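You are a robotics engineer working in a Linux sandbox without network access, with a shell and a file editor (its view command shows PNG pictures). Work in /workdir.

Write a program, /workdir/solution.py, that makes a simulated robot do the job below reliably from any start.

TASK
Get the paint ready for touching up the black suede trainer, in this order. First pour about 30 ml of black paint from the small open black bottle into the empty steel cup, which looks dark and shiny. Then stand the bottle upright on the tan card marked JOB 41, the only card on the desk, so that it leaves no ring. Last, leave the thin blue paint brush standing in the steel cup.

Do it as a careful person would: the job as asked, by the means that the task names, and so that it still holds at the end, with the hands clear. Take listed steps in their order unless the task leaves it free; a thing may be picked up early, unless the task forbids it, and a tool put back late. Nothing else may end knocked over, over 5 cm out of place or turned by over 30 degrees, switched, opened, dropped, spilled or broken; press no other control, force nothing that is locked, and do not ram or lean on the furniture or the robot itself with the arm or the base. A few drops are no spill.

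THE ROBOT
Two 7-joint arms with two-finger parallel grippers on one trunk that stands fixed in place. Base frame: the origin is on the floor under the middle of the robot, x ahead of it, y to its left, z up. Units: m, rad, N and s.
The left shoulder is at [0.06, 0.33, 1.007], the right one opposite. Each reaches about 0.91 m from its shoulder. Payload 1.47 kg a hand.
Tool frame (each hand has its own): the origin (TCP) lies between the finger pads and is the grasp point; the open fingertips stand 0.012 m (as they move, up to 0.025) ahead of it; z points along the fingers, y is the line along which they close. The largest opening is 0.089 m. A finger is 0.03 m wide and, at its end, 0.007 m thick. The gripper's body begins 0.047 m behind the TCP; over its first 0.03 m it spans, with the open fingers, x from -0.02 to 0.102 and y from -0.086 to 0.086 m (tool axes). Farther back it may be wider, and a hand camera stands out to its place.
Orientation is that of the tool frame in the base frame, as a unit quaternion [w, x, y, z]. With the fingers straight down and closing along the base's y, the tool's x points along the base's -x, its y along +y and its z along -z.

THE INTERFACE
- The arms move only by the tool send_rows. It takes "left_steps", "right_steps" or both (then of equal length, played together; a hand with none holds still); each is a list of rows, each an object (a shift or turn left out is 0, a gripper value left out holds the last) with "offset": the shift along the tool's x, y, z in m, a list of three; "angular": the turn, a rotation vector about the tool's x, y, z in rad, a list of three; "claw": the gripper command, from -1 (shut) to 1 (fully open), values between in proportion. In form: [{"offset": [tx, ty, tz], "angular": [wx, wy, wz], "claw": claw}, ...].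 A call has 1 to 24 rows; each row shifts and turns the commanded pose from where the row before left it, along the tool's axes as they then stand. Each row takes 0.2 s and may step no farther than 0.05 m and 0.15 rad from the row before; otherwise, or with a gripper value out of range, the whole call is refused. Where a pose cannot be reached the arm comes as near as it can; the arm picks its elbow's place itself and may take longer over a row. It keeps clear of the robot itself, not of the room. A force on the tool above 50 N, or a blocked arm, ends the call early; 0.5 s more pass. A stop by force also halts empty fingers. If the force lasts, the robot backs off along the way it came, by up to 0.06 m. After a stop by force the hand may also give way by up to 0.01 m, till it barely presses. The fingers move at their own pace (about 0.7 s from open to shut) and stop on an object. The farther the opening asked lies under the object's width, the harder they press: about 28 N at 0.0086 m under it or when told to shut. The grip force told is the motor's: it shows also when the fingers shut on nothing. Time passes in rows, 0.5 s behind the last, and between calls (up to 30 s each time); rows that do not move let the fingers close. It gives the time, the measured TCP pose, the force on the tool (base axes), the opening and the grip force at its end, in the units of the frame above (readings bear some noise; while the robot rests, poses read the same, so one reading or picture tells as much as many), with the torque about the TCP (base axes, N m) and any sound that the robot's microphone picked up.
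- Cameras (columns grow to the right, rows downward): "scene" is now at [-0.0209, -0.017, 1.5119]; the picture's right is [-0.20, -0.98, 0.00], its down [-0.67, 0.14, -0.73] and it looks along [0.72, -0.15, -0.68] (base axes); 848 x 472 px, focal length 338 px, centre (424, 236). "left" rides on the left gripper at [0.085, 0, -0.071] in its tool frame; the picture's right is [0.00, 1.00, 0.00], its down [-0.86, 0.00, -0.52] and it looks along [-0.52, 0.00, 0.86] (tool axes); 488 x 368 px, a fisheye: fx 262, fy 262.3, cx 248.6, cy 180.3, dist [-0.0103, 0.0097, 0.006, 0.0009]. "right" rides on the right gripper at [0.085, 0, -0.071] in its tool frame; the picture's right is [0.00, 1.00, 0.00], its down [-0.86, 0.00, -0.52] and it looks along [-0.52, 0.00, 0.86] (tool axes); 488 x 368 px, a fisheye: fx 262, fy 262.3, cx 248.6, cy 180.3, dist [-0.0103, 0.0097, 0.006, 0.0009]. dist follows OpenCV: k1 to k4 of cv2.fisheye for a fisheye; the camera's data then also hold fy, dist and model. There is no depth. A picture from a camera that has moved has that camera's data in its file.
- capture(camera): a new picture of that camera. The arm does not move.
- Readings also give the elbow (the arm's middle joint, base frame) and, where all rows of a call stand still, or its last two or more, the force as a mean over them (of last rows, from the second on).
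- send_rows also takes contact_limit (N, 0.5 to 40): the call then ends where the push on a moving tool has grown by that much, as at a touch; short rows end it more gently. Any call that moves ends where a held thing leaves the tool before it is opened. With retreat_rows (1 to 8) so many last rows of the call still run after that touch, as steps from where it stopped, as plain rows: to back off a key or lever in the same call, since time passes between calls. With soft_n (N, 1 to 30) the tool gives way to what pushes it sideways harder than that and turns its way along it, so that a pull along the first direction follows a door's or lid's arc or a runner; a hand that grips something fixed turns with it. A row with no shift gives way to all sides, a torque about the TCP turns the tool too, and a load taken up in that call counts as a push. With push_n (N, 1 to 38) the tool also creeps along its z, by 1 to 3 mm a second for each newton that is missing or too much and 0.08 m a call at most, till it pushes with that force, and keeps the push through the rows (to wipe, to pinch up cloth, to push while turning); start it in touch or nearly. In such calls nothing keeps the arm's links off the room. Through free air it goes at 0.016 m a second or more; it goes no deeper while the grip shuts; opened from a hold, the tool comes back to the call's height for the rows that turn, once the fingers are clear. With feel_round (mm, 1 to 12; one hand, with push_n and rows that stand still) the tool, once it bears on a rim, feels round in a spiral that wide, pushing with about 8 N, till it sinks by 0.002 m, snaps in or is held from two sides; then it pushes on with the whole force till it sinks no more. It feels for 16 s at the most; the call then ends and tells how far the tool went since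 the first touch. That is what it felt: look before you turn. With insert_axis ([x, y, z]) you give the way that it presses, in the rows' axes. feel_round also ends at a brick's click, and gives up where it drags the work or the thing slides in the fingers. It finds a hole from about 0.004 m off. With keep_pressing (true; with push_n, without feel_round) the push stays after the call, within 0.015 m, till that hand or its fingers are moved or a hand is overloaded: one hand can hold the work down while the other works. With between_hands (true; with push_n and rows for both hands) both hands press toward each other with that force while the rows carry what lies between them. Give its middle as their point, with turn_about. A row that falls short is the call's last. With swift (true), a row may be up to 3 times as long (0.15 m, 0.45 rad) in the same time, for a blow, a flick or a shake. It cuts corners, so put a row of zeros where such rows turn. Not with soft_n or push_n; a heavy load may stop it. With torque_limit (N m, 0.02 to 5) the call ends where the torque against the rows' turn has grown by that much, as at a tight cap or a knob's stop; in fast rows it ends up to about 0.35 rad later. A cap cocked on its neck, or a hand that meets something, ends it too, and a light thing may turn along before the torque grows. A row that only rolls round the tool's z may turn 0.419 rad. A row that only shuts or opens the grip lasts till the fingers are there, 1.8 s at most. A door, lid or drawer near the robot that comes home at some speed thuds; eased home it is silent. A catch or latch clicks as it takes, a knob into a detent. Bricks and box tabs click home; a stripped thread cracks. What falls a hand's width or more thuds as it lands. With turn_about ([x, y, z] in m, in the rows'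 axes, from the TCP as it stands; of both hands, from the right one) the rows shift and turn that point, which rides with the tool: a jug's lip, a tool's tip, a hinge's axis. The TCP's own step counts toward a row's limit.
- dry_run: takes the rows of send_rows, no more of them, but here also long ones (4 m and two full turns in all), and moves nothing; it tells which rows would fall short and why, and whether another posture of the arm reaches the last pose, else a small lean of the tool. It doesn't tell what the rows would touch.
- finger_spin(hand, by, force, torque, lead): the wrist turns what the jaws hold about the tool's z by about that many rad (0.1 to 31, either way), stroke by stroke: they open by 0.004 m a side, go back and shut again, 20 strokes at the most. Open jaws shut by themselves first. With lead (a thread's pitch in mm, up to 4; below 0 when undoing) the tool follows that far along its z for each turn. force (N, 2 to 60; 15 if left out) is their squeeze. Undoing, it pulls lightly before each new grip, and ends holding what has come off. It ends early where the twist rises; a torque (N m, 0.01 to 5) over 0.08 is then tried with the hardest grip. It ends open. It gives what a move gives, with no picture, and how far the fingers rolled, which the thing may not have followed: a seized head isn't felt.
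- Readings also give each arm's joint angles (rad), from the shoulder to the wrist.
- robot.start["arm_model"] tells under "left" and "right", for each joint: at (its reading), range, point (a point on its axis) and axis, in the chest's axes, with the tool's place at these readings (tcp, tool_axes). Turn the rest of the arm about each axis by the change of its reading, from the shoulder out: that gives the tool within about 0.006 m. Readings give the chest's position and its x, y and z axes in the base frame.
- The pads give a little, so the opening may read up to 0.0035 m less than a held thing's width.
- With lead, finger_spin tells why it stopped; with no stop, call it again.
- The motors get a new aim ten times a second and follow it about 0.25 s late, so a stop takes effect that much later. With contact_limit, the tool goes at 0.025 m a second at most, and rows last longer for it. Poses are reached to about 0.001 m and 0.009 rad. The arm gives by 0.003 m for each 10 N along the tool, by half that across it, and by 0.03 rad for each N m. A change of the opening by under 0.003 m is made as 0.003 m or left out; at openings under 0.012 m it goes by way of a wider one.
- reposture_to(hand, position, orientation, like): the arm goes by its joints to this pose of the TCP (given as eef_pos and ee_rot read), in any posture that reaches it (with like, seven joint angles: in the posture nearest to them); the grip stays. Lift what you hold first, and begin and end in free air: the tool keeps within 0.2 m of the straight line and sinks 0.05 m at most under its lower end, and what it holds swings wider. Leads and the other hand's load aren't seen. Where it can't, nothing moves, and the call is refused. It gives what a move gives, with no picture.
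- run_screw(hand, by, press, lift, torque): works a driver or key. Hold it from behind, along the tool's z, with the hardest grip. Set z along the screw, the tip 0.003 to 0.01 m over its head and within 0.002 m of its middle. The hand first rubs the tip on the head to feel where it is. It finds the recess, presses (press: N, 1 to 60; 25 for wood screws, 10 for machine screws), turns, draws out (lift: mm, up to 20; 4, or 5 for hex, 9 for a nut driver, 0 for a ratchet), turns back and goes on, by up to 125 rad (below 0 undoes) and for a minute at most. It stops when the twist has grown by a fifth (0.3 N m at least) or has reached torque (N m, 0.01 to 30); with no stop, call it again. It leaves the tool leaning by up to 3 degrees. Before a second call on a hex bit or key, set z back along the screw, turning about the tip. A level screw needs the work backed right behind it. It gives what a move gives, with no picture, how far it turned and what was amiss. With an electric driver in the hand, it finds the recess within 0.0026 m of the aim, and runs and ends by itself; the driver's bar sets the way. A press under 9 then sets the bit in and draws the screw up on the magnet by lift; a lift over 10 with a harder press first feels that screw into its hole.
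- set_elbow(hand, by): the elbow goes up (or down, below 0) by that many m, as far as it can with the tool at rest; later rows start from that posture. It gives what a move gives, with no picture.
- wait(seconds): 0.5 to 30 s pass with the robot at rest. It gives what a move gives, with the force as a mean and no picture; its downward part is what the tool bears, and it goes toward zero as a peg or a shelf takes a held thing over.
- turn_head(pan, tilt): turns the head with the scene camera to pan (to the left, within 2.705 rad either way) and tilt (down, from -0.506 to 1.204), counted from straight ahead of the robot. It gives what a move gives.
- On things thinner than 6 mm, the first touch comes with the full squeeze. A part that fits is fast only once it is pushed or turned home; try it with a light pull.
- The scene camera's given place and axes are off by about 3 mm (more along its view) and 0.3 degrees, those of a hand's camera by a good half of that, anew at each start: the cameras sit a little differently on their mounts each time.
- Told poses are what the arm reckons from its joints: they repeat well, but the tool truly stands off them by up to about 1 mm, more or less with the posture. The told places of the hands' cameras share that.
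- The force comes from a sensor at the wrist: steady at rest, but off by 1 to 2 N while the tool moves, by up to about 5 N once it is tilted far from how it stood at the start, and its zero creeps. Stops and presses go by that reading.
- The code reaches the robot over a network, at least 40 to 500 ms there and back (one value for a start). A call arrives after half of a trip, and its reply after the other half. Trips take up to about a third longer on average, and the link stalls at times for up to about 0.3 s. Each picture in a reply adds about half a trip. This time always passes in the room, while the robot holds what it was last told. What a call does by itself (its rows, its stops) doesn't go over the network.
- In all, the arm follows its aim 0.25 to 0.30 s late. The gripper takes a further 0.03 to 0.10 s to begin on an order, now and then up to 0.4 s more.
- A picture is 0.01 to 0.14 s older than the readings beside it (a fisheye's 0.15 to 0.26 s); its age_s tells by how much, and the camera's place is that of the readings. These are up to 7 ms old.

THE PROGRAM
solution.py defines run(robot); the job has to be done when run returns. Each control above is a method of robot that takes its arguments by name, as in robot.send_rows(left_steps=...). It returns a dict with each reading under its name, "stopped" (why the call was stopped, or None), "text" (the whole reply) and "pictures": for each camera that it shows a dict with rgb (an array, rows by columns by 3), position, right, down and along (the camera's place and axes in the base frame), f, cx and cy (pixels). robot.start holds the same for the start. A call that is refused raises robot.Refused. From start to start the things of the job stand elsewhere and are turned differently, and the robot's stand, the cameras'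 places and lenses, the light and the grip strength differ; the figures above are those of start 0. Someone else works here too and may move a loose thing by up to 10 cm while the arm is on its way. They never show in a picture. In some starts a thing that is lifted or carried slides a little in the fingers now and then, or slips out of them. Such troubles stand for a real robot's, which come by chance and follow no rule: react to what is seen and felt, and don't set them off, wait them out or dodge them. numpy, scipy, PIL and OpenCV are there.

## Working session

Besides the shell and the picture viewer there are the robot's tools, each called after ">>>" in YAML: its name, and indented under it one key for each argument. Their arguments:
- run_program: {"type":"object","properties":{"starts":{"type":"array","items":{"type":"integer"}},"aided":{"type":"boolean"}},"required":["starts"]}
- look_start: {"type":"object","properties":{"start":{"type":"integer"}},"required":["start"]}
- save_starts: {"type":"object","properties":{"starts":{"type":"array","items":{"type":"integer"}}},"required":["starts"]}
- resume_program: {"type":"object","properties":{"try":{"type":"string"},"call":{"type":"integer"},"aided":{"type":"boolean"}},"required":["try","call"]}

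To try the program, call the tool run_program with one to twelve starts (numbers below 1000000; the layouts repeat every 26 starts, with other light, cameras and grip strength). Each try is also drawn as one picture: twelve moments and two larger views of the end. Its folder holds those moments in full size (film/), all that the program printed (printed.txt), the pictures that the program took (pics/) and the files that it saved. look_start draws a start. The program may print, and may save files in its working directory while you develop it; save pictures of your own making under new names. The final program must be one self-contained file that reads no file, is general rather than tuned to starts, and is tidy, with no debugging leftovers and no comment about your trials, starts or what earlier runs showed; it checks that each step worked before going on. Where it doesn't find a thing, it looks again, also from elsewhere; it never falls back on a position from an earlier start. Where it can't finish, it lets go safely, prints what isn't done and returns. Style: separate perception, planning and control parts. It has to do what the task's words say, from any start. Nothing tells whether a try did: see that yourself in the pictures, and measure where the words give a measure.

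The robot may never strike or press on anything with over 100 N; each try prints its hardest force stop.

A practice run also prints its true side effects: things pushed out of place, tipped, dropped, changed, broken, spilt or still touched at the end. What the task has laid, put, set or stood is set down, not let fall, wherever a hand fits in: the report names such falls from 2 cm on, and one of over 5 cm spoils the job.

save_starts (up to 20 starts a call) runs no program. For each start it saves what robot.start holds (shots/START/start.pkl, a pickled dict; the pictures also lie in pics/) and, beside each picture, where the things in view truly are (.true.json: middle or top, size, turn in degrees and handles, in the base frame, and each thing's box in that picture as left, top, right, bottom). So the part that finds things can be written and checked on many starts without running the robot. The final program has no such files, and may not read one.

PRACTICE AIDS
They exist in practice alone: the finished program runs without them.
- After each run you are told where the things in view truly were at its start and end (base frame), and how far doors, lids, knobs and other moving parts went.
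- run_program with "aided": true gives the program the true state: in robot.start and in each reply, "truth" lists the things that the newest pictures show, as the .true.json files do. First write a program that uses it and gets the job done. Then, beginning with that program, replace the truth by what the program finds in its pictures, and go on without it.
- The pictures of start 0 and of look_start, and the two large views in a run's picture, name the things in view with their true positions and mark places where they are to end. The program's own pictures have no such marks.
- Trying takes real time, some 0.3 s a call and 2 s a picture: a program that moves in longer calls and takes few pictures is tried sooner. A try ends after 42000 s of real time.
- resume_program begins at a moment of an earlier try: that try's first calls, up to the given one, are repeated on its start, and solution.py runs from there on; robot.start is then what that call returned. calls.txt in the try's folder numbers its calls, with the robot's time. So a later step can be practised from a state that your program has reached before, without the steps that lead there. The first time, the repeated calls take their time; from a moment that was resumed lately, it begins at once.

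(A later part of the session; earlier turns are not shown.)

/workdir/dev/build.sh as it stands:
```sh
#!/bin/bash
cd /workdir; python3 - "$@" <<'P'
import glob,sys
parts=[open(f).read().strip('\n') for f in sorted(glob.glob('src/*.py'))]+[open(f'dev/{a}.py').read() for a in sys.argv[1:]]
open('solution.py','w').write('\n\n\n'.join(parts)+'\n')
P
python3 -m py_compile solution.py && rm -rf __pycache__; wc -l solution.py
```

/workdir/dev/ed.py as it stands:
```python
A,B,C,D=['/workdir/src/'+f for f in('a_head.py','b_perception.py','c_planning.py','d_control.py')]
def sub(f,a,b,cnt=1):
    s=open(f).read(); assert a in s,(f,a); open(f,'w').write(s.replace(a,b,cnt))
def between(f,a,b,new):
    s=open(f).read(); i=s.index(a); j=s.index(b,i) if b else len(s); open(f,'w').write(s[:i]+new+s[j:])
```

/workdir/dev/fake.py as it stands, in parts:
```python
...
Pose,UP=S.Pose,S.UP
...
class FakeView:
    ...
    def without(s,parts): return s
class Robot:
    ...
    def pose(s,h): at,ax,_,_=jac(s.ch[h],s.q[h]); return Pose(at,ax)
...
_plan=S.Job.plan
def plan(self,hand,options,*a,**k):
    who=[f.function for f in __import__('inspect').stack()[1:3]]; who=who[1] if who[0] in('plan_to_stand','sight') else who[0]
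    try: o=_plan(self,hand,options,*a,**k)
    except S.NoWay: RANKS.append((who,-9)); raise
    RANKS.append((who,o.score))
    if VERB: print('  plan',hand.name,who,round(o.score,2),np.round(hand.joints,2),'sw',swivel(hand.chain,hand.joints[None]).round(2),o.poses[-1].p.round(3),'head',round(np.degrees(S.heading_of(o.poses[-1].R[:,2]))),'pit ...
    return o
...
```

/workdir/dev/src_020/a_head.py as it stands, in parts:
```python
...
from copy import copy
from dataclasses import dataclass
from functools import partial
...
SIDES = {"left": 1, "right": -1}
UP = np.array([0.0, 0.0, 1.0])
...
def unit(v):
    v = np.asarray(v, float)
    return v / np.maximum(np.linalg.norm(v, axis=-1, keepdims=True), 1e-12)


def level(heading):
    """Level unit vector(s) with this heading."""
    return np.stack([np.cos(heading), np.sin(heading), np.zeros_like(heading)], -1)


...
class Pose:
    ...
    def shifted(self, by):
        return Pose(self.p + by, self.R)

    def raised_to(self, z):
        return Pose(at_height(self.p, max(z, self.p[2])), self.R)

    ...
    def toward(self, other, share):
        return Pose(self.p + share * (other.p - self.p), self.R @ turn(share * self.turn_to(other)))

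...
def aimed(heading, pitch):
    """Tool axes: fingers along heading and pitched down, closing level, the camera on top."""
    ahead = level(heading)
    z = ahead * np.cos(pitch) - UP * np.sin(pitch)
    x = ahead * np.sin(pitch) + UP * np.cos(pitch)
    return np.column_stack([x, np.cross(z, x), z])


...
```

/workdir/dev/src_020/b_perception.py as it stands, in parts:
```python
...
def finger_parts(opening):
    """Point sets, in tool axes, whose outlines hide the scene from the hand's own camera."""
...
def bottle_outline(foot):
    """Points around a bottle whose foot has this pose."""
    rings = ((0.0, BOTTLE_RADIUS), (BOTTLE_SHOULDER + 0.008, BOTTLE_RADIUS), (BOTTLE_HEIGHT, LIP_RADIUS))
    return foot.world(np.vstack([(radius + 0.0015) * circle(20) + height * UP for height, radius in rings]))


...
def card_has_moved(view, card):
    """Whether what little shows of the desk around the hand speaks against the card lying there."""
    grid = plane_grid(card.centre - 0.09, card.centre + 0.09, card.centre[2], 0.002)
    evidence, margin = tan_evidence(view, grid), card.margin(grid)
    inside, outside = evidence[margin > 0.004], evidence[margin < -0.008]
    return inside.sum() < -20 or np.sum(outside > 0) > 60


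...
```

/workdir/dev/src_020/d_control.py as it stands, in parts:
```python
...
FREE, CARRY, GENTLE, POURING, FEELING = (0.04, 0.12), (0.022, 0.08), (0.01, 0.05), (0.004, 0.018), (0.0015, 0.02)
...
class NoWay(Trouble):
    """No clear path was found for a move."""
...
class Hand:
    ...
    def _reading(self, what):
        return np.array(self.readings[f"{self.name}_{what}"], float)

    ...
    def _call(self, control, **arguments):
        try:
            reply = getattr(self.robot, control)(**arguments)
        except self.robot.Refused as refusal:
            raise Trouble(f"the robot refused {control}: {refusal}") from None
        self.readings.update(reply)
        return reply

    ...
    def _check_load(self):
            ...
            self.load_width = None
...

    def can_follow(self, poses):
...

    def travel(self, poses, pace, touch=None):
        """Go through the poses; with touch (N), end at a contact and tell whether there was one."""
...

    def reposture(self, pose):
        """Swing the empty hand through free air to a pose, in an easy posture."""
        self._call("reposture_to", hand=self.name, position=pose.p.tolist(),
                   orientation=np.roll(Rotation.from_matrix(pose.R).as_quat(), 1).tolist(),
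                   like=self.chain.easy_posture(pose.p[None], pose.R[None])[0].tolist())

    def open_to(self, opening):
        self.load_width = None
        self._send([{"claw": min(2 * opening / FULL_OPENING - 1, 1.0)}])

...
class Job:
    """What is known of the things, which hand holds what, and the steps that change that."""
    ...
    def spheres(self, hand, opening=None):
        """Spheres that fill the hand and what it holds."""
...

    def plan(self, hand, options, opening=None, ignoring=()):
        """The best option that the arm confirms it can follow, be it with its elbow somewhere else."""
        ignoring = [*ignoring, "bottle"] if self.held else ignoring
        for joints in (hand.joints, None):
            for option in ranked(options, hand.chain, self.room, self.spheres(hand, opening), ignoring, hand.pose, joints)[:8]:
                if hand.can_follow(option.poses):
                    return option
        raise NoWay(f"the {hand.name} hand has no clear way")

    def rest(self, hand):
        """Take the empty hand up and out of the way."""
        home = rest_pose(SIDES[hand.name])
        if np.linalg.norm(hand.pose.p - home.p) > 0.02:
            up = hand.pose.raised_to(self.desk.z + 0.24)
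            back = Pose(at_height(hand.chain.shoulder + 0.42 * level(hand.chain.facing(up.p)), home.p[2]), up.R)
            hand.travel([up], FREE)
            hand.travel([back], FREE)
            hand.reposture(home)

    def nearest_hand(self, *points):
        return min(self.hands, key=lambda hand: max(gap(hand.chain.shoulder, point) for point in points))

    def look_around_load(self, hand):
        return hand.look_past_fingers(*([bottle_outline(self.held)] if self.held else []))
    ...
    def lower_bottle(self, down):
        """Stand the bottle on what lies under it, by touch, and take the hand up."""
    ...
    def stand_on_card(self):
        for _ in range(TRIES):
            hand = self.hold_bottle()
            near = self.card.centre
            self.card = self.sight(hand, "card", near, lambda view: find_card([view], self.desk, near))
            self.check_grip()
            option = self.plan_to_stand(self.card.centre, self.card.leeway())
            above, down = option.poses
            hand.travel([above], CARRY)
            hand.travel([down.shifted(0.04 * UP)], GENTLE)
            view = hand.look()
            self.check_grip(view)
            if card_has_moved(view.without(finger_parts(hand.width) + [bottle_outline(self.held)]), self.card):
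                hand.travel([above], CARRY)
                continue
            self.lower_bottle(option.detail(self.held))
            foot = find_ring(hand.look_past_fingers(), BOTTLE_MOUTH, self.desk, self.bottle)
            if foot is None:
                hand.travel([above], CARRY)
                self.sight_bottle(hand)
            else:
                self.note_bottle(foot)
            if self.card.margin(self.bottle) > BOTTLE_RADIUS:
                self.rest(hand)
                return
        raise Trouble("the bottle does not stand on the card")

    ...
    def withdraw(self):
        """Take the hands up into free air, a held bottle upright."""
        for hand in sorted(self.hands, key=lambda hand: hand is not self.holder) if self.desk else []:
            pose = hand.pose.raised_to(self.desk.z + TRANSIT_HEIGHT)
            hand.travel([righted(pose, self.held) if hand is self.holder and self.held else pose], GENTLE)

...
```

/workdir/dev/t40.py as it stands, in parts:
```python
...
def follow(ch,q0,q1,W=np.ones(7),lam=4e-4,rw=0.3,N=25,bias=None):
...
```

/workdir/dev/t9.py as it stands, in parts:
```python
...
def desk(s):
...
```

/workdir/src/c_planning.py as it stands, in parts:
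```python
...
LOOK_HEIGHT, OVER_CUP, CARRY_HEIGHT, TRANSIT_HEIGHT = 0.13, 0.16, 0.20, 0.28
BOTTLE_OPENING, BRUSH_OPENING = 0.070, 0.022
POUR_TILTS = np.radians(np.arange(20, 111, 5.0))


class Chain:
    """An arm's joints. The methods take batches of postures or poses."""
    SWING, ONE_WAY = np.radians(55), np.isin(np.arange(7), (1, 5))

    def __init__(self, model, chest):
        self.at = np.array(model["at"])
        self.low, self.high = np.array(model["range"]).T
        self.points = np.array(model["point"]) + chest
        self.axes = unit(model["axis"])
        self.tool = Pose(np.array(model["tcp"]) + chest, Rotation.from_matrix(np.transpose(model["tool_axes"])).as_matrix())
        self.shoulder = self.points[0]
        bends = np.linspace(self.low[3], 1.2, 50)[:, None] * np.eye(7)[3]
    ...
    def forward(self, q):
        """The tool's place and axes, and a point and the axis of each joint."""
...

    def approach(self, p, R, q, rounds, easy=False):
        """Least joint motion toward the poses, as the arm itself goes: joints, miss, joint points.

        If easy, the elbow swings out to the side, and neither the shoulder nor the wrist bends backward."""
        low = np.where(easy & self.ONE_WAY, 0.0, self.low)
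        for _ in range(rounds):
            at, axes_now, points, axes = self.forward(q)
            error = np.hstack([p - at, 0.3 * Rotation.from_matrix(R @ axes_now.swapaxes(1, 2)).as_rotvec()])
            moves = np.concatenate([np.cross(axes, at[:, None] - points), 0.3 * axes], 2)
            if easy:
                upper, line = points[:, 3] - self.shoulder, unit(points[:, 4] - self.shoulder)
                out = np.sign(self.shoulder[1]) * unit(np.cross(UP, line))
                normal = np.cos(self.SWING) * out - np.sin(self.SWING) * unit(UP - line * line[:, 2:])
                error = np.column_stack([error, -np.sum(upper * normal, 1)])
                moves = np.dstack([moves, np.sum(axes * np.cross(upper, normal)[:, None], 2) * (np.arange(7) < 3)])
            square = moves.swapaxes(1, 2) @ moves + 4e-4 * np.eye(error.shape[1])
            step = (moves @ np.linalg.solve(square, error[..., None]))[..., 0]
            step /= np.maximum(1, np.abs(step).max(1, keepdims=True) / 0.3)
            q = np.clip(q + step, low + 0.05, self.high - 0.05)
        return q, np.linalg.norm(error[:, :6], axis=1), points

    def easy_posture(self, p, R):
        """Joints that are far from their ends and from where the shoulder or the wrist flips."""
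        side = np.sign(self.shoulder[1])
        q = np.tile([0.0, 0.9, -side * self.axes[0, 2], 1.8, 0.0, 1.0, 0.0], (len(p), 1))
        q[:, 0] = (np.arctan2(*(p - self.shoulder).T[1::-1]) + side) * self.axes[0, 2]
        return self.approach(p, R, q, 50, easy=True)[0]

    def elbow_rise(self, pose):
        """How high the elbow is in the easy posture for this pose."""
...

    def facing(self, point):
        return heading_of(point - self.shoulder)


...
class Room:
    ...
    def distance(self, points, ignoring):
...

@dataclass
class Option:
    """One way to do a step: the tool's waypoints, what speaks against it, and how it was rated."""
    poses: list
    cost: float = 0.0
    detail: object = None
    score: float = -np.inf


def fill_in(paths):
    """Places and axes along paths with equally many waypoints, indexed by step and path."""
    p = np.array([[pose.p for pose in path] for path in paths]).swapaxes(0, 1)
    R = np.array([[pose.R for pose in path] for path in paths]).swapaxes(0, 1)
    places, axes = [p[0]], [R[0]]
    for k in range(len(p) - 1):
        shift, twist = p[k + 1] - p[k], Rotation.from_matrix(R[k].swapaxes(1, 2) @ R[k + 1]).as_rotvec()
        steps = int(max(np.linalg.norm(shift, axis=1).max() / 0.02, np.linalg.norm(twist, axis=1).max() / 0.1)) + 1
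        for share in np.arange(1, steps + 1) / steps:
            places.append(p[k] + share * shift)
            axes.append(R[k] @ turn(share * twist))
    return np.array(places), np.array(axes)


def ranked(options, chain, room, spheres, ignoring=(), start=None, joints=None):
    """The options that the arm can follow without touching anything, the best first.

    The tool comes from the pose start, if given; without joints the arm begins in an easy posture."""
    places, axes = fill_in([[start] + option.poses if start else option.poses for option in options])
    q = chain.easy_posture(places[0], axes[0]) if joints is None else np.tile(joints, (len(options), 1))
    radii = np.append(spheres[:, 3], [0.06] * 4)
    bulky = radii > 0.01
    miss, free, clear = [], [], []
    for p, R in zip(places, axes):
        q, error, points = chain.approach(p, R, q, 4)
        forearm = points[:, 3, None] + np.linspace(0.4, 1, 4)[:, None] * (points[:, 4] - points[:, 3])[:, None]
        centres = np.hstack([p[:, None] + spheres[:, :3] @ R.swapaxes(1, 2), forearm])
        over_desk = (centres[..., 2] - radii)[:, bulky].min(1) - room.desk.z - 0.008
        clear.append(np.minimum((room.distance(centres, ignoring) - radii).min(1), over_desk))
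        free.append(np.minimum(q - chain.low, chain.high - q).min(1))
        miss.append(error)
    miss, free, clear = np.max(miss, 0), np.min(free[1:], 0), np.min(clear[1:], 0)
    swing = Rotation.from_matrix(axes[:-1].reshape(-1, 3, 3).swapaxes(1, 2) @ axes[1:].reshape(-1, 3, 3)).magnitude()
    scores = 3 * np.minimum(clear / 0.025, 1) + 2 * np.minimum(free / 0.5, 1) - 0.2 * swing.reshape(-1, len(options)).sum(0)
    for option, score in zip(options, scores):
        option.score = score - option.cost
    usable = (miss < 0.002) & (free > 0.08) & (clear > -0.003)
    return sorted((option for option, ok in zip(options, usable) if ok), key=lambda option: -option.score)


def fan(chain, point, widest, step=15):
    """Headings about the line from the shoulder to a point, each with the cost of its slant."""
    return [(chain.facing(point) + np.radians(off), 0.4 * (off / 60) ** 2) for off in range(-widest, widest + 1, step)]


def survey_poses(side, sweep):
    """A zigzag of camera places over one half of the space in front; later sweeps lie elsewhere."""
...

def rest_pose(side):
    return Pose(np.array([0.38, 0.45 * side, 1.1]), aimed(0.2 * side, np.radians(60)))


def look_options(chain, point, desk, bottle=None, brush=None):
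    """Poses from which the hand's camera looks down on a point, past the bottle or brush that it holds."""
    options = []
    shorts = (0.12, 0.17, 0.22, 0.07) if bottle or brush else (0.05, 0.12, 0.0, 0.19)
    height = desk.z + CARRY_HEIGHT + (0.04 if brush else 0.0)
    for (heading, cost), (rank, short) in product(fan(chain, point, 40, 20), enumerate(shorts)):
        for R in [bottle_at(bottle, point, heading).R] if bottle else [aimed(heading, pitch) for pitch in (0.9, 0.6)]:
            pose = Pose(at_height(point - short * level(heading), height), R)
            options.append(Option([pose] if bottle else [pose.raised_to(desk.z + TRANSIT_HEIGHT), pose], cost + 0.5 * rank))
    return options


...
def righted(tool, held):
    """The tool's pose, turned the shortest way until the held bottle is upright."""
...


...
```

```bash
cd /workdir/dev && cat > e2.py <<'E'
from ed import *
sub(C,'''        side = np.sign(self.shoulder[1])
        q = np.tile([0.0, 0.9, -side * self.axes[0, 2], 1.8, 0.0, 1.0, 0.0], (len(p), 1))
        q[:, 0] = (np.arctan2(*(p - self.shoulder).T[1::-1]) + side) * self.axes[0, 2]
''','''        q = np.tile([-1.0, 1.1, 1.2, 1.8, -1.5, 1.1, 1.0], (len(p), 1))
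        q[:, 0] += np.arctan2(*(p - self.shoulder).T[1::-1]) * self.axes[0, 2]
''')
sub(C,'''    miss, free, clear = [], [], []
''','''    miss, free, bent, clear = [], [], [], []
''')
sub(C,'''        miss.append(error)
    miss, free, clear = np.max(miss, 0), np.min(free[1:], 0), np.min(clear[1:], 0)
''','''        bent.append(q[:, chain.ONE_WAY].min(1))
        miss.append(error)
    miss, free, bent, clear = np.max(miss, 0), np.min(free[1:], 0), np.min(bent[1:], 0), np.min(clear[1:], 0)
''')
sub(C,'''    scores = 3 * np.minimum(clear / 0.025, 1) + 2 * np.minimum(free / 0.5, 1) - 0.2 * swing.reshape(-1, len(options)).sum(0)
''','''    scores = (3 * np.minimum(clear / 0.025, 1) + 2 * np.minimum(free / 0.5, 1) + 2 * np.clip(bent / 0.4 - 1, -2, 0)
              - 0.2 * swing.reshape(-1, len(options)).sum(0))
''')
sub(C,'''    return Pose(np.array([0.38, 0.45 * side, 1.1]), aimed(0.2 * side, np.radians(60)))''','''    return Pose(np.array([0.45, 0.56 * side, 1.06]), aimed(0.5 * side, np.radians(55)))''')
sub(D,'''    def open_to(self''','''    def ease_elbow(self):
        """Swing the elbow back to its easy place while the tool stays where it is."""
        rise = float(self.chain.elbow_rise(self.pose) - self._reading("elbow")[2])
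        if abs(rise) > 0.03:
            self._call("set_elbow", hand=self.name, by=rise)
            self._check_load()

    def open_to(self''')
sub(D,'''        ignoring = [*ignoring, "bottle"] if self.held else ignoring
''','''        ignoring = [*ignoring, "bottle"] if self.held else ignoring
        hand.ease_elbow()
''')
E
python3 e2.py; cat > both.sh <<'E'
#!/bin/bash
# usage: both.sh "layouts a" "layouts b" args...
export OMP_NUM_THREADS=1 OPENBLAS_NUM_THREADS=1; cd /workdir/dev; a=$1; b=$2; shift 2
[ "$a" = all ] && a="0 1 2 3 4 5 6 7 8 9 10 11 12" && b="13 14 15 16 17 18 19 20 21 22 23 24 25"
timeout 560 python3 fake.py $a "$@" > /tmp/a.txt 2>&1 & timeout 560 python3 fake.py $b "$@" > /tmp/b.txt 2>&1; wait; cat /tmp/a.txt /tmp/b.txt | cut -c1-200 | tail -40
E
chmod +x both.sh; ./both.sh all all
```

```text
 0 Done.     ml 31 t 318 cpu  8 el 9 l: q2  0.60 q6  0.26 lim 0.23 sw  0.69..1.43 r: q2  0.56 q6  0.28 lim 0.32 sw  0.25..1.59 worst pick_brush 2.0
 1 Done.     ml 32 t 315 cpu  8 el 9 l: q2  0.28 q6  0.23 lim 0.23 sw  0.28..1.43 r: q2  0.37 q6  0.33 lim 0.07 sw  0.38..1.59 worst sight_cup 1.5
 2 Done.     ml 33 t 318 cpu  9 el 9 l: q2  0.41 q6  0.34 lim 0.23 sw  0.41..1.43 r: q2  0.39 q6  0.31 lim 0.32 sw  0.38..1.61 worst pick_brush 2.1
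 3 Done.     ml 33 t 317 cpu  9 el10 l: q2  0.60 q6  0.43 lim 0.23 sw  0.66..1.43 r: q2  0.60 q6  0.24 lim 0.32 sw  0.38..1.59 worst pick_brush 1.1
 4 Done.     ml 31 t 323 cpu  8 el10 l: q2 -0.73 q6  0.33 lim 0.23 sw -0.47..1.52 r: q2  0.55 q6  0.29 lim 0.32 sw  0.50..1.59 worst pick_brush 1.3
 5 Done.     ml 31 t 314 cpu  7 el11 l: q2 -0.89 q6  0.24 lim 0.10 sw -0.69..1.43 r: q2  0.45 q6  0.24 lim 0.32 sw  0.40..1.59 worst park_bottl 1.4
 6 Done.     ml 32 t 315 cpu  9 el 9 l: q2 -0.90 q6  0.22 lim 0.23 sw -0.71..1.43 r: q2  0.39 q6  0.19 lim 0.26 sw  0.35..1.59 worst stand_on_c 2.1
 7 Done.     ml 32 t 310 cpu  8 el 8 l: q2  0.25 q6  0.45 lim 0.23 sw  0.26..1.43 r: q2  0.39 q6  0.17 lim 0.30 sw  0.36..1.59 worst pick_brush 2.6
 8 Done.     ml 32 t 321 cpu  9 el10 l: q2  0.60 q6  0.40 lim 0.23 sw  0.69..1.43 r: q2  0.56 q6  0.25 lim 0.32 sw  0.37..1.59 worst pick_brush 2.0
 9 Done.     ml 31 t 311 cpu  9 el 6 l: q2  0.60 q6  0.27 lim 0.23 sw  0.69..1.43 r: q2  0.45 q6  0.26 lim 0.31 sw  0.43..1.64 worst pick_brush 1.7
10 Done.     ml 31 t 316 cpu  8 el 8 l: q2  0.59 q6  0.44 lim 0.23 sw  0.68..1.43 r: q2  0.53 q6  0.26 lim 0.32 sw  0.40..1.59 worst pick_brush 2.0
11 Done.     ml 33 t 314 cpu  9 el 9 l: q2 -0.90 q6  0.21 lim 0.23 sw -0.71..1.43 r: q2  0.44 q6  0.37 lim 0.32 sw  0.36..1.59 worst pick_brush 2.6
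12 Done.     ml 33 t 322 cpu  8 el 9 l: q2  0.60 q6  0.42 lim 0.23 sw  0.69..1.43 r: q2  0.49 q6  0.25 lim 0.32 sw  0.38..1.59 worst pick_brush 0.6
13 Done.     ml 31 t 317 cpu  8 el 9 l: q2  0.48 q6  0.42 lim 0.23 sw  0.50..1.43 r: q2  0.41 q6  0.47 lim 0.25 sw  0.40..1.59 worst pick_brush 1.4
14 Done.     ml 31 t 317 cpu  8 el11 l: q2 -0.92 q6  0.20 lim 0.23 sw -0.73..1.53 r: q2  0.57 q6  0.28 lim 0.24 sw  0.54..1.59 worst pick_brush 2.6
15 Done.     ml 31 t 316 cpu  9 el 8 l: q2  0.60 q6  0.44 lim 0.23 sw  0.69..1.43 r: q2  0.56 q6  0.24 lim 0.26 sw  0.40..1.59 worst pick_brush 0.7
16 Done.     ml 32 t 320 cpu  9 el 9 l: q2  0.60 q6  0.44 lim 0.23 sw  0.69..1.43 r: q2  0.49 q6  0.18 lim 0.32 sw  0.39..1.59 worst pick_brush 2.0
17 Done.     ml 31 t 312 cpu  8 el 9 l: q2  0.23 q6  0.37 lim 0.23 sw  0.24..1.43 r: q2  0.45 q6  0.29 lim 0.32 sw  0.39..1.59 worst pick_brush 2.1
18 Done.     ml 32 t 316 cpu  8 el 8 l: q2  0.60 q6  0.40 lim 0.23 sw  0.69..1.43 r: q2  0.51 q6  0.24 lim 0.32 sw  0.38..1.58 worst pick_brush 1.7
19 Done.     ml 32 t 314 cpu  7 el10 l: q2 -0.90 q6  0.22 lim 0.23 sw -0.70..1.43 r: q2  0.40 q6  0.33 lim 0.32 sw  0.36..1.59 worst pick_brush 2.6
20 Done.     ml 32 t 315 cpu  9 el 8 l: q2 -0.90 q6  0.22 lim 0.23 sw -0.70..1.43 r: q2  0.37 q6  0.31 lim 0.06 sw  0.36..1.59 worst park_bottl 2.3
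21 Done.     ml 31 t 317 cpu  9 el 9 l: q2  0.60 q6  0.39 lim 0.23 sw  0.69..1.43 r: q2  0.51 q6  0.24 lim 0.32 sw  0.39..1.59 worst pick_brush 1.6
22 Done.     ml 32 t 319 cpu  9 el 9 l: q2  0.60 q6  0.26 lim 0.23 sw  0.69..1.43 r: q2  0.34 q6  0.25 lim 0.21 sw  0.25..1.71 worst pick_brush 1.5
23 Not done: ml  0 t 156 cpu 10 el 4 l: q2  0.60 q6  0.37 lim 0.23 sw  0.69..1.43 r: q2  0.94 q6  0.76 lim 0.00 sw  0.96..1.64 worst sight_cup -9.0 6 the right hand has no clear way
24 Done.     ml 32 t 319 cpu  9 el 8 l: q2  0.60 q6  0.25 lim 0.23 sw  0.69..1.43 r: q2  0.40 q6  0.32 lim 0.29 sw  0.36..1.59 worst pick_brush 0.7
25 Done.     ml 33 t 321 cpu  8 el 8 l: q2  0.60 q6  0.27 lim 0.23 sw  0.69..1.43 r: q2  0.29 q6  0.08 lim 0.13 sw -0.63..1.59 worst stand_on_c 1.3
```

```bash
cd /workdir/dev && OMP_NUM_THREADS=1 timeout 200 python3 fake.py 23 -v 2>&1 | cut -c1-170 | head -12;  OMP_NUM_THREADS=1 timeout 200 python3 fake.py 5 12 -v 2>&1 | cut -c1-170 | grep -v -e view_into -e plan_pour
```

```text
  plan left pick_bottle 1.58 [-2.43  1.01  2.22  2.4  -1.15  1.05  0.76] sw [1.06] [0.878 0.38  0.745] head -12 pitch 47
  plan left park_bottle 4.51 [-0.69  1.33  1.24  1.08 -1.32  0.66  0.18] sw [1.16] [ 0.392 -0.137  0.745] head -97 pitch 47
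  plan left park_bottle 4.53 [-0.48  0.98  1.37  2.18 -0.86  0.37 -0.39] sw [0.96] [ 0.393 -0.137  0.745] head -111 pitch 47
  plan right pick_bottle 7.48 [-2.5   0.94  2.24  2.41 -1.08  0.97  0.72] sw [0.96] [ 0.392 -0.137  0.737] head 105 pitch 42
  plan right sight_cup 2.6 [-1.61  0.96  1.9   2.46 -0.08  0.94 -1.38] sw [0.99] [ 0.243 -0.32   0.901] head 80 pitch 42
23 Not done: ml  0 t 156 cpu  9 el 4 l: q2  0.60 q6  0.37 lim 0.23 sw  0.69..1.43 r: q2  0.94 q6  0.76 lim 0.00 sw  0.96..1.64 worst sight_cup -9.0 6 the right hand has n
  plan left pick_bottle 4.67 [-2.43  1.01  2.22  2.4  -1.15  1.05  0.76] sw [1.05] [0.521 0.324 0.745] head -1 pitch 47
  plan left park_bottle 1.43 [-1.81  0.96  1.74  2.62 -1.91  0.7   1.27] sw [0.97] [ 0.517 -0.387  0.745] head -43 pitch 47
  plan left park_bottle 1.58 [ 0.64  1.4   1.29  0.77 -1.76  0.92  0.8 ] sw [1.25] [ 0.517 -0.387  0.745] head -43 pitch 47
  plan right pick_bottle 8.19 [-2.5   0.94  2.24  2.41 -1.08  0.97  0.72] sw [0.96] [ 0.517 -0.387  0.737] head 38 pitch 42
  plan right sight_cup 4.05 [-2.    0.96  1.53  2.6  -0.71  0.24 -0.64] sw [0.96] [ 0.49  -0.407  0.901] head 40 pitch 42
  plan right stand_on_card 4.42 [-1.72  0.98  1.37  2.31 -0.22  0.54 -1.37] sw [0.95] [ 0.698 -0.276  0.901] head 52 pitch 42
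  plan right stand_on_card 3.9 [-1.13  1.03  1.26  1.94 -0.52  0.38 -0.78] sw [0.96] [ 0.776 -0.173  0.739] head 68 pitch 42
  plan left pick_brush 4.49 [-2.5   0.94  2.23  2.41 -1.08  0.97  0.72] sw [0.96] [0.539 0.113 0.901] head -68 pitch 52
  plan left pick_brush 2.57 [-1.16  0.95  1.48  2.3  -0.88  0.46 -0.37] sw [0.95] [ 0.581 -0.33   0.821] head -22 pitch 14
  plan left sight_cup 4.87 [-0.39  0.98  1.29  1.6  -0.97  1.33  0.19] sw [0.96] [ 0.508 -0.236  0.941] head -52 pitch 52
  plan left stand_brush 4.73 [ 0.02  0.97  1.22  1.6  -1.42  0.72  0.78] sw [0.9] [ 0.582 -0.33   0.821] head -22 pitch 14
 5 Done.     ml 31 t 314 cpu  7 el11 l: q2 -0.89 q6  0.24 lim 0.10 sw -0.69..1.43 r: q2  0.45 q6  0.24 lim 0.32 sw  0.40..1.59 worst park_bottl 1.4
  plan left pick_bottle 4.04 [-2.43  1.01  2.22  2.4  -1.15  1.05  0.76] sw [1.06] [0.561 0.397 0.743] head -37 pitch 54
  plan left park_bottle 4.61 [-1.78  0.95  1.52  2.35 -0.89  0.52 -0.37] sw [0.96] [ 0.492 -0.222  0.743] head -94 pitch 54
  plan left park_bottle 4.8 [-0.06  1.13  1.25  1.55 -0.85  0.7  -0.43] sw [1.04] [ 0.492 -0.222  0.743] head -94 pitch 54
  plan right pick_bottle 8.31 [-2.5   0.94  2.24  2.41 -1.08  0.97  0.72] sw [0.96] [ 0.492 -0.222  0.735] head 74 pitch 42
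  plan right sight_cup 3.91 [-1.64  0.95  1.58  2.53 -0.27  0.47 -1.2 ] sw [0.96] [ 0.521 -0.492  0.899] head 30 pitch 42
  plan right stand_on_card 4.74 [-1.71  1.01  1.29  2.13 -0.22  0.56 -1.34] sw [0.95] [ 0.745 -0.284  0.899] head 50 pitch 42
  plan right stand_on_card 4.69 [-0.94  0.96  1.1   1.75 -0.19  0.39 -1.  ] sw [0.82] [ 0.822 -0.192  0.737] head 59 pitch 42
  plan right pick_brush 4.44 [-2.5   0.94  2.24  2.41 -1.08  0.97  0.72] sw [0.96] [0.551 0.067 0.899] head 82 pitch 52
  plan right pick_brush 0.57 [-0.55  1.11  1.36  1.89 -0.95  0.6  -0.35] sw [1.07] [ 0.625 -0.432  0.819] head -100 pitch 14
  plan right sight_cup 4.81 [ 0.13  1.1   1.12  1.1  -0.95  1.43  1.94] sw [0.96] [ 0.507 -0.411  0.939] head -10 pitch 52
  plan right stand_brush 4.6 [-2.08  0.95  1.91  2.6  -1.59  0.75  1.06] sw [0.95] [ 0.625 -0.433  0.819] head -40 pitch 14
12 Done.     ml 33 t 322 cpu  8 el 9 l: q2  0.60 q6  0.42 lim 0.23 sw  0.69..1.43 r: q2  0.49 q6  0.25 lim 0.32 sw  0.38..1.59 worst pick_brush 0.6
```

```bash
cd /workdir/dev && cat > e3.py <<'E'
from ed import *
sub(A,'from dataclasses import dataclass','from dataclasses import dataclass, replace')
sub(C,'''    SWING, ONE_WAY = np.radians(55), np.isin(np.arange(7), (1, 5))
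''','''    FLIPPING = np.isin(np.arange(7), (1, 5))
''')
sub(C,'''POUR_TILTS = np.radians(np.arange(20, 111, 5.0))
''','''POUR_TILTS = np.radians(np.arange(20, 111, 5.0))
EASY_SWING = np.radians(55)
SWING_COSTS = {EASY_SWING: 0.0, np.radians(30): 0.5, np.radians(80): 0.4}
''')
between(C,'    def approach(self','    def facing(self','''    def _off_swing(self, points, swing):
        """The normal of the plane in which the elbow lies when it has swung that far outward from straight up."""
        line = unit(points[:, 4] - self.shoulder)
        outward = np.sign(self.shoulder[1]) * unit(np.cross(UP, line))
        return np.cos(swing) * outward - np.sin(swing) * unit(UP - line * line[:, 2:])

    def approach(self, p, R, q, rounds, swing=None, low=None):
        """Least joint motion toward the poses, as the arm itself goes, or with the elbow at this swing.

        Gives the joints, the miss and the joints' points."""
        for _ in range(rounds):
            at, axes_now, points, axes = self.forward(q)
            error = np.hstack([p - at, 0.3 * Rotation.from_matrix(R @ axes_now.swapaxes(1, 2)).as_rotvec()])
            moves = np.concatenate([np.cross(axes, at[:, None] - points), 0.3 * axes], 2)
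            if swing is not None:
                upper, normal = points[:, 3] - self.shoulder, self._off_swing(points, swing)
                error = np.column_stack([error, -np.sum(upper * normal, 1)])
                moves = np.dstack([moves, np.sum(axes * np.cross(upper, normal)[:, None], 2) * (np.arange(7) < 3)])
            square = moves.swapaxes(1, 2) @ moves + 4e-4 * np.eye(error.shape[1])
            step = (moves @ np.linalg.solve(square, error[..., None]))[..., 0]
            step /= np.maximum(1, np.abs(step).max(1, keepdims=True) / 0.3)
            q = np.clip(q + step, (self.low if low is None else low) + 0.05, self.high - 0.05)
        return q, np.linalg.norm(error[:, :6], axis=1), points

    def easy_posture(self, p, R, swing=EASY_SWING):
        """Joints with the elbow out to the side, and with neither the shoulder nor the wrist flipped."""
        q = np.tile([-1.0, 1.1, 1.2, 1.8, -1.5, 1.1, 1.0], (len(p), 1))
        q[:, 0] += np.arctan2(*(p - self.shoulder).T[1::-1]) * self.axes[0, 2]
        return self.approach(p, R, q, 30, swing, np.where(self.FLIPPING, 0.0, self.low))[0]

    def swung(self, joints, swing):
        """The joints after the elbow has gone to this swing, on the side where it is, with the tool at rest."""
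        p, R, points, _ = self.forward(joints[None])
        side = np.sign(np.sum((points[:, 3] - self.shoulder) * self._off_swing(points, 0.0)))
        return self.approach(p, R, joints[None], 20, side * swing)[0][0]

    def elbow(self, joints):
        return self.forward(joints[None])[2][0, 3]

''')
between(C,'@dataclass\nclass Option','def fill_in','''@dataclass
class Option:
    """One way to do a step: the tool's waypoints and what speaks against it; once rated, the posture to begin in."""
    poses: list
    cost: float = 0.0
    detail: object = None
    score: float = -np.inf
    joints: np.ndarray = None


''')
between(C,'def ranked(','def fan(','''def follow(chain, room, places, axes, q):
    """Follow paths with the arm. Gives for each the worst miss, and the least of three margins:
    to a joint's end, to a flip of the shoulder or the wrist, and between the forearm and the room."""
    margins = []
    for p, R in zip(places, axes):
        q, miss, points = chain.approach(p, R, q, 4)
        forearm = points[:, 3, None] + np.linspace(0, 1, 6)[:, None] * (points[:, 4] - points[:, 3])[:, None]
        margins.append([-miss, np.minimum(q - chain.low, chain.high - q).min(1), q[:, chain.FLIPPING].min(1),
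                        room.distance(forearm, ()).min(1) - 0.06])
    hit, free, bent, clear = np.min(margins[1:], 0)
    return -hit, free, bent, clear


def ranked(options, chain, room, spheres, ignoring=(), start=None, joints=None):
    """The options that the arm can follow without touching anything, the best first.

    The tool comes from the pose start, if given; without joints the arm begins in an easy posture."""
    places, axes = fill_in([[start] + option.poses if start else option.poses for option in options])
    radii = spheres[:, 3]
    hand_clear = np.inf
    for p, R in zip(places[1:], axes[1:]):
        centres = p[:, None] + spheres[:, :3] @ R.swapaxes(1, 2)
        over_desk = (centres[..., 2] - radii)[:, radii > 0.01].min(1) - room.desk.z - 0.008
        hand_clear = np.minimum(hand_clear, np.minimum((room.distance(centres, ignoring) - radii).min(1), over_desk))
    turns = Rotation.from_matrix((axes[:-1].swapaxes(2, 3) @ axes[1:]).reshape(-1, 3, 3)).magnitude()
    costs = 0.2 * turns.reshape(-1, len(options)).sum(0) + [option.cost for option in options]
    rated = []
    for swing, swing_cost in SWING_COSTS.items():
        if joints is None:
            first = chain.easy_posture(places[0], axes[0], swing)
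        else:
            first = np.tile(chain.swung(joints, swing), (len(options), 1))
        miss, free, bent, clear = follow(chain, room, places, axes, first)
        clear = np.minimum(clear, hand_clear)
        scores = 3 * np.minimum(clear / 0.025, 1) + 2 * np.minimum(free / 0.5, 1) + 2 * np.clip(bent / 0.4 - 1, -2, 0)
        rated += [replace(options[k], score=scores[k] - costs[k] - swing_cost, joints=first[k])
                  for k in np.flatnonzero((miss < 0.002) & (free > 0.08) & (clear > -0.003))]
    return sorted(rated, key=lambda option: -option.score)


''')
between(C,'def rest_pose(','def look_options','''def rest_pose(side):
    return Pose(np.array([0.45, 0.56 * side, 1.06]), aimed(0.0, np.radians(55)))


def rest_options(chain, tool, desk):
    """Up from where the tool is, then out to the side."""
    back = -level(chain.facing(tool.p))
    return [Option([tool.raised_to(desk.z + height).shifted(by * back), rest_pose(np.sign(chain.shoulder[1]))], 5 * by)
            for height, by in product((0.18, 0.24, 0.3), (0.0, 0.05, 0.12))]


''')
between(D,'    def ease_elbow(','    def open_to(','''    def swing_elbow(self, joints):
        """Bring the elbow to where it is with these joints, while the tool stays at rest."""
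        rise = float(self.chain.elbow(joints)[2] - self.chain.elbow(self.joints)[2])
        if abs(rise) > 0.02:
            self._call("set_elbow", hand=self.name, by=rise)
            self._check_load()

''')
between(D,'    def plan(self','    def nearest_hand','''    def plan(self, hand, options, opening=None, ignoring=()):
        """The best option that the arm confirms it can follow; its elbow is made ready for it."""
        ignoring = [*ignoring, "bottle"] if self.held else ignoring
        for joints in (hand.joints, None):
            for option in ranked(options, hand.chain, self.room, self.spheres(hand, opening), ignoring, hand.pose, joints)[:6]:
                hand.swing_elbow(option.joints)
                if hand.can_follow(option.poses):
                    return option
        raise NoWay(f"the {hand.name} hand has no clear way")

    def rest(self, hand):
        """Take the empty hand up and out of the way, into an easy posture."""
        home = rest_pose(SIDES[hand.name])
        if np.linalg.norm(hand.pose.p - home.p) > 0.02:
            try:
                hand.travel(self.plan(hand, rest_options(hand.chain, hand.pose, self.desk)).poses, FREE)
            except NoWay:
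                hand.rise(hand.pose.raised_to(self.desk.z + TRANSIT_HEIGHT))
                hand.reposture(home)
        if hand.joints[Chain.FLIPPING].min() < 0:
            hand.reposture(home)

''')
sub(D,'''    def reposture(self''','''    def rise(self, pose):
        """Go up to a pose; where the arm is too short for that, to one nearer to the shoulder."""
        back = -level(self.chain.facing(pose.p))
        ways = ([self.pose.toward(pose, 0.4), pose.shifted(by * back)] for by in (0.0, 0.06, 0.12, 0.2))
        self.travel(next(filter(self.can_follow, ways), [pose]), GENTLE)

    def reposture(self''')
sub(D,'''hand.travel([righted(pose, self.held) if hand is self.holder and self.held else pose], GENTLE)''','''hand.rise(righted(pose, self.held) if hand is self.holder and self.held else pose)''')
sub(D,'''            if card_has_moved(view.without(finger_parts(hand.width) + [bottle_outline(self.held)]), self.card):
                hand.travel([above], CARRY)
                continue
            self.lower_bottle(option.detail(self.held))
''','''            down = option.detail(self.held)
            if (card_has_moved(view.without(finger_parts(hand.width) + [bottle_outline(self.held)]), self.card)
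                    or not hand.can_follow([down, down.raised_to(self.desk.z + LOOK_HEIGHT)])):
                hand.travel([above], CARRY)
                continue
            self.lower_bottle(down)
''')
E
python3 e3.py; ./both.sh all all
```

```text
 0 Done.     ml 32 t 317 cpu 14 el14 l: q2  0.60 q6  0.42 lim 0.23 sw  0.69..1.69 r: q2  0.53 q6  0.33 lim 0.32 sw  0.40..1.75 worst pick_brush 2.0
 1 Done.     ml 32 t 320 cpu 14 el13 l: q2 -1.17 q6  0.27 lim 0.20 sw -0.42..1.87 r: q2  0.40 q6  0.33 lim 0.10 sw  0.41..1.75 worst rest -0.9
 2 Done.     ml 33 t 314 cpu 14 el12 l: q2  0.31 q6  0.21 lim 0.23 sw  0.29..2.02 r: q2  0.73 q6  0.36 lim 0.32 sw  0.73..1.75 worst pick_brush 2.1
 3 Done.     ml 33 t 303 cpu 13 el 8 l: q2  0.60 q6  0.39 lim 0.23 sw  0.62..1.69 r: q2  0.47 q6  0.40 lim 0.32 sw  0.48..1.75 worst pick_brush 1.7
 4 Done.     ml 31 t 320 cpu 13 el15 l: q2  0.60 q6  0.44 lim 0.23 sw  0.66..1.43 r: q2  0.46 q6  0.33 lim 0.32 sw  0.39..1.83 worst pick_brush 1.3
 5 Done.     ml 31 t 301 cpu 12 el 8 l: q2  0.60 q6  0.40 lim 0.10 sw  0.60..1.88 r: q2  0.82 q6  0.33 lim 0.32 sw  0.82..1.75 worst park_bottl 1.4
 6 Done.     ml 32 t 305 cpu 13 el 8 l: q2  0.31 q6  0.42 lim 0.23 sw  0.31..1.81 r: q2  0.81 q6  0.34 lim 0.30 sw  0.79..1.75 worst pick_brush 2.6
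 7 Done.     ml 32 t 302 cpu 14 el 8 l: q2  0.60 q6  0.42 lim 0.23 sw  0.69..2.00 r: q2  0.43 q6  0.25 lim 0.32 sw  0.43..1.75 worst pick_brush 2.6
 8 Done.     ml 32 t 312 cpu 13 el11 l: q2  0.60 q6  0.35 lim 0.23 sw  0.69..1.77 r: q2  0.47 q6  0.34 lim 0.32 sw  0.40..1.75 worst pick_brush 2.0
 9 Done.     ml 31 t 306 cpu 13 el10 l: q2  0.60 q6  0.42 lim 0.23 sw  0.69..1.56 r: q2  0.55 q6  0.34 lim 0.32 sw  0.60..1.75 worst pick_brush 1.9
10 Done.     ml 31 t 314 cpu 12 el12 l: q2  0.16 q6  0.31 lim 0.23 sw  0.16..1.73 r: q2  0.52 q6  0.33 lim 0.32 sw  0.40..1.75 worst pick_brush 2.0
11 Done.     ml 33 t 303 cpu 13 el 9 l: q2  0.60 q6  0.41 lim 0.23 sw  0.63..1.72 r: q2  0.82 q6  0.33 lim 0.32 sw  0.83..1.75 worst pick_brush 2.6
12 Done.     ml 33 t 314 cpu 13 el11 l: q2  0.60 q6  0.39 lim 0.23 sw  0.69..1.54 r: q2  0.63 q6  0.34 lim 0.32 sw  0.64..1.75 worst pick_brush 0.7
13 Done.     ml 31 t 310 cpu 14 el10 l: q2  0.60 q6  0.45 lim 0.09 sw  0.69..2.26 r: q2  0.54 q6  0.35 lim 0.21 sw  0.54..1.75 worst pick_brush 1.2
14 Done.     ml 31 t 315 cpu 14 el14 l: q2  0.60 q6  0.41 lim 0.23 sw  0.69..1.82 r: q2  0.30 q6  0.50 lim 0.32 sw  0.30..1.75 worst pick_brush 2.6
15 Done.     ml 31 t 308 cpu 12 el11 l: q2  0.15 q6  0.23 lim 0.23 sw  0.15..1.43 r: q2  0.52 q6  0.40 lim 0.32 sw  0.53..1.75 worst pick_brush 1.3
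16 Done.     ml 32 t 312 cpu 13 el11 l: q2  0.17 q6  0.32 lim 0.23 sw  0.17..1.74 r: q2  0.53 q6  0.34 lim 0.32 sw  0.40..1.75 worst pick_brush 2.0
17 Done.     ml 31 t 308 cpu 13 el11 l: q2  0.60 q6  0.38 lim 0.23 sw  0.62..1.96 r: q2  0.86 q6  0.37 lim 0.32 sw  0.83..1.75 worst pick_brush 2.2
18 Done.     ml 32 t 311 cpu 13 el11 l: q2  0.60 q6  0.34 lim 0.23 sw  0.69..1.77 r: q2  0.47 q6  0.35 lim 0.32 sw  0.39..1.79 worst pick_brush 1.6
19 Done.     ml 32 t 307 cpu 12 el10 l: q2  0.59 q6  0.37 lim 0.23 sw  0.63..1.78 r: q2  0.77 q6  0.28 lim 0.32 sw  0.79..1.75 worst pick_brush 2.6
20 Done.     ml 32 t 314 cpu 13 el13 l: q2  0.10 q6  0.26 lim 0.23 sw  0.11..1.84 r: q2  0.48 q6  0.43 lim 0.32 sw  0.52..1.75 worst park_bottl 2.1
21 Done.     ml 31 t 305 cpu 13 el10 l: q2  0.50 q6  0.34 lim 0.23 sw  0.53..1.48 r: q2  0.47 q6  0.40 lim 0.32 sw  0.48..1.79 worst pick_brush 1.6
22 Done.     ml 32 t 318 cpu 14 el13 l: q2  0.60 q6  0.44 lim 0.23 sw  0.69..1.69 r: q2  0.61 q6  0.34 lim 0.32 sw  0.41..1.75 worst pick_brush 1.5
23 Done.     ml 31 t 321 cpu 14 el16 l: q2  0.60 q6  0.45 lim 0.23 sw  0.69..1.89 r: q2  0.43 q6  0.32 lim 0.07 sw  0.41..1.76 worst view_into_ 1.2
24 Done.     ml 32 t 312 cpu 13 el11 l: q2  0.60 q6  0.39 lim 0.23 sw  0.69..1.67 r: q2  0.51 q6  0.30 lim 0.32 sw  0.57..1.90 worst pick_brush 1.1
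25 Done.     ml 33 t 318 cpu 12 el13 l: q2  0.60 q6  0.39 lim 0.23 sw  0.69..1.67 r: q2  0.46 q6  0.33 lim 0.27 sw  0.39..1.75 worst pick_brush 2.0
```

```bash
cd /workdir && cat > dev/posttest.py <<'E'
def run(robot):
    np.set_printoptions(precision=2,suppress=True,linewidth=200)
    job=Job(robot)
    for hand in job.hands:
        side=SIDES[hand.name]; P=survey_poses(side,0)[0]; t=hand.readings['time_s']
        print(hand.name[0],hand.pose.p,hand.joints,end=' ')
        try: hand.reposture(P)
        except Trouble as e: print(str(e)[:300]); continue
        print('off',np.abs(hand.joints-hand.chain.easy_posture(P.p[None],P.R[None])[0]).max().round(2),'dt',round(hand.readings['time_s']-t,1),hand.readings['stopped'])
        hand.travel([survey_poses(side,0)[6]],FREE)
        for sw in (30,80,55):
            q=hand.chain.swung(hand.joints,np.radians(sw)); t=hand.readings['time_s']; p=hand.pose.p
            hand.swing_elbow(q); print('  ',sw,np.abs(hand.joints-q).max().round(2),round(hand.readings['time_s']-t,1),round(1000*np.linalg.norm(hand.pose.p-p),1),end='')
        hand.travel([rest_pose(side)],FREE); print('  rest',hand.joints)
E
dev/build.sh posttest
```

```text
1709 solution.py
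```

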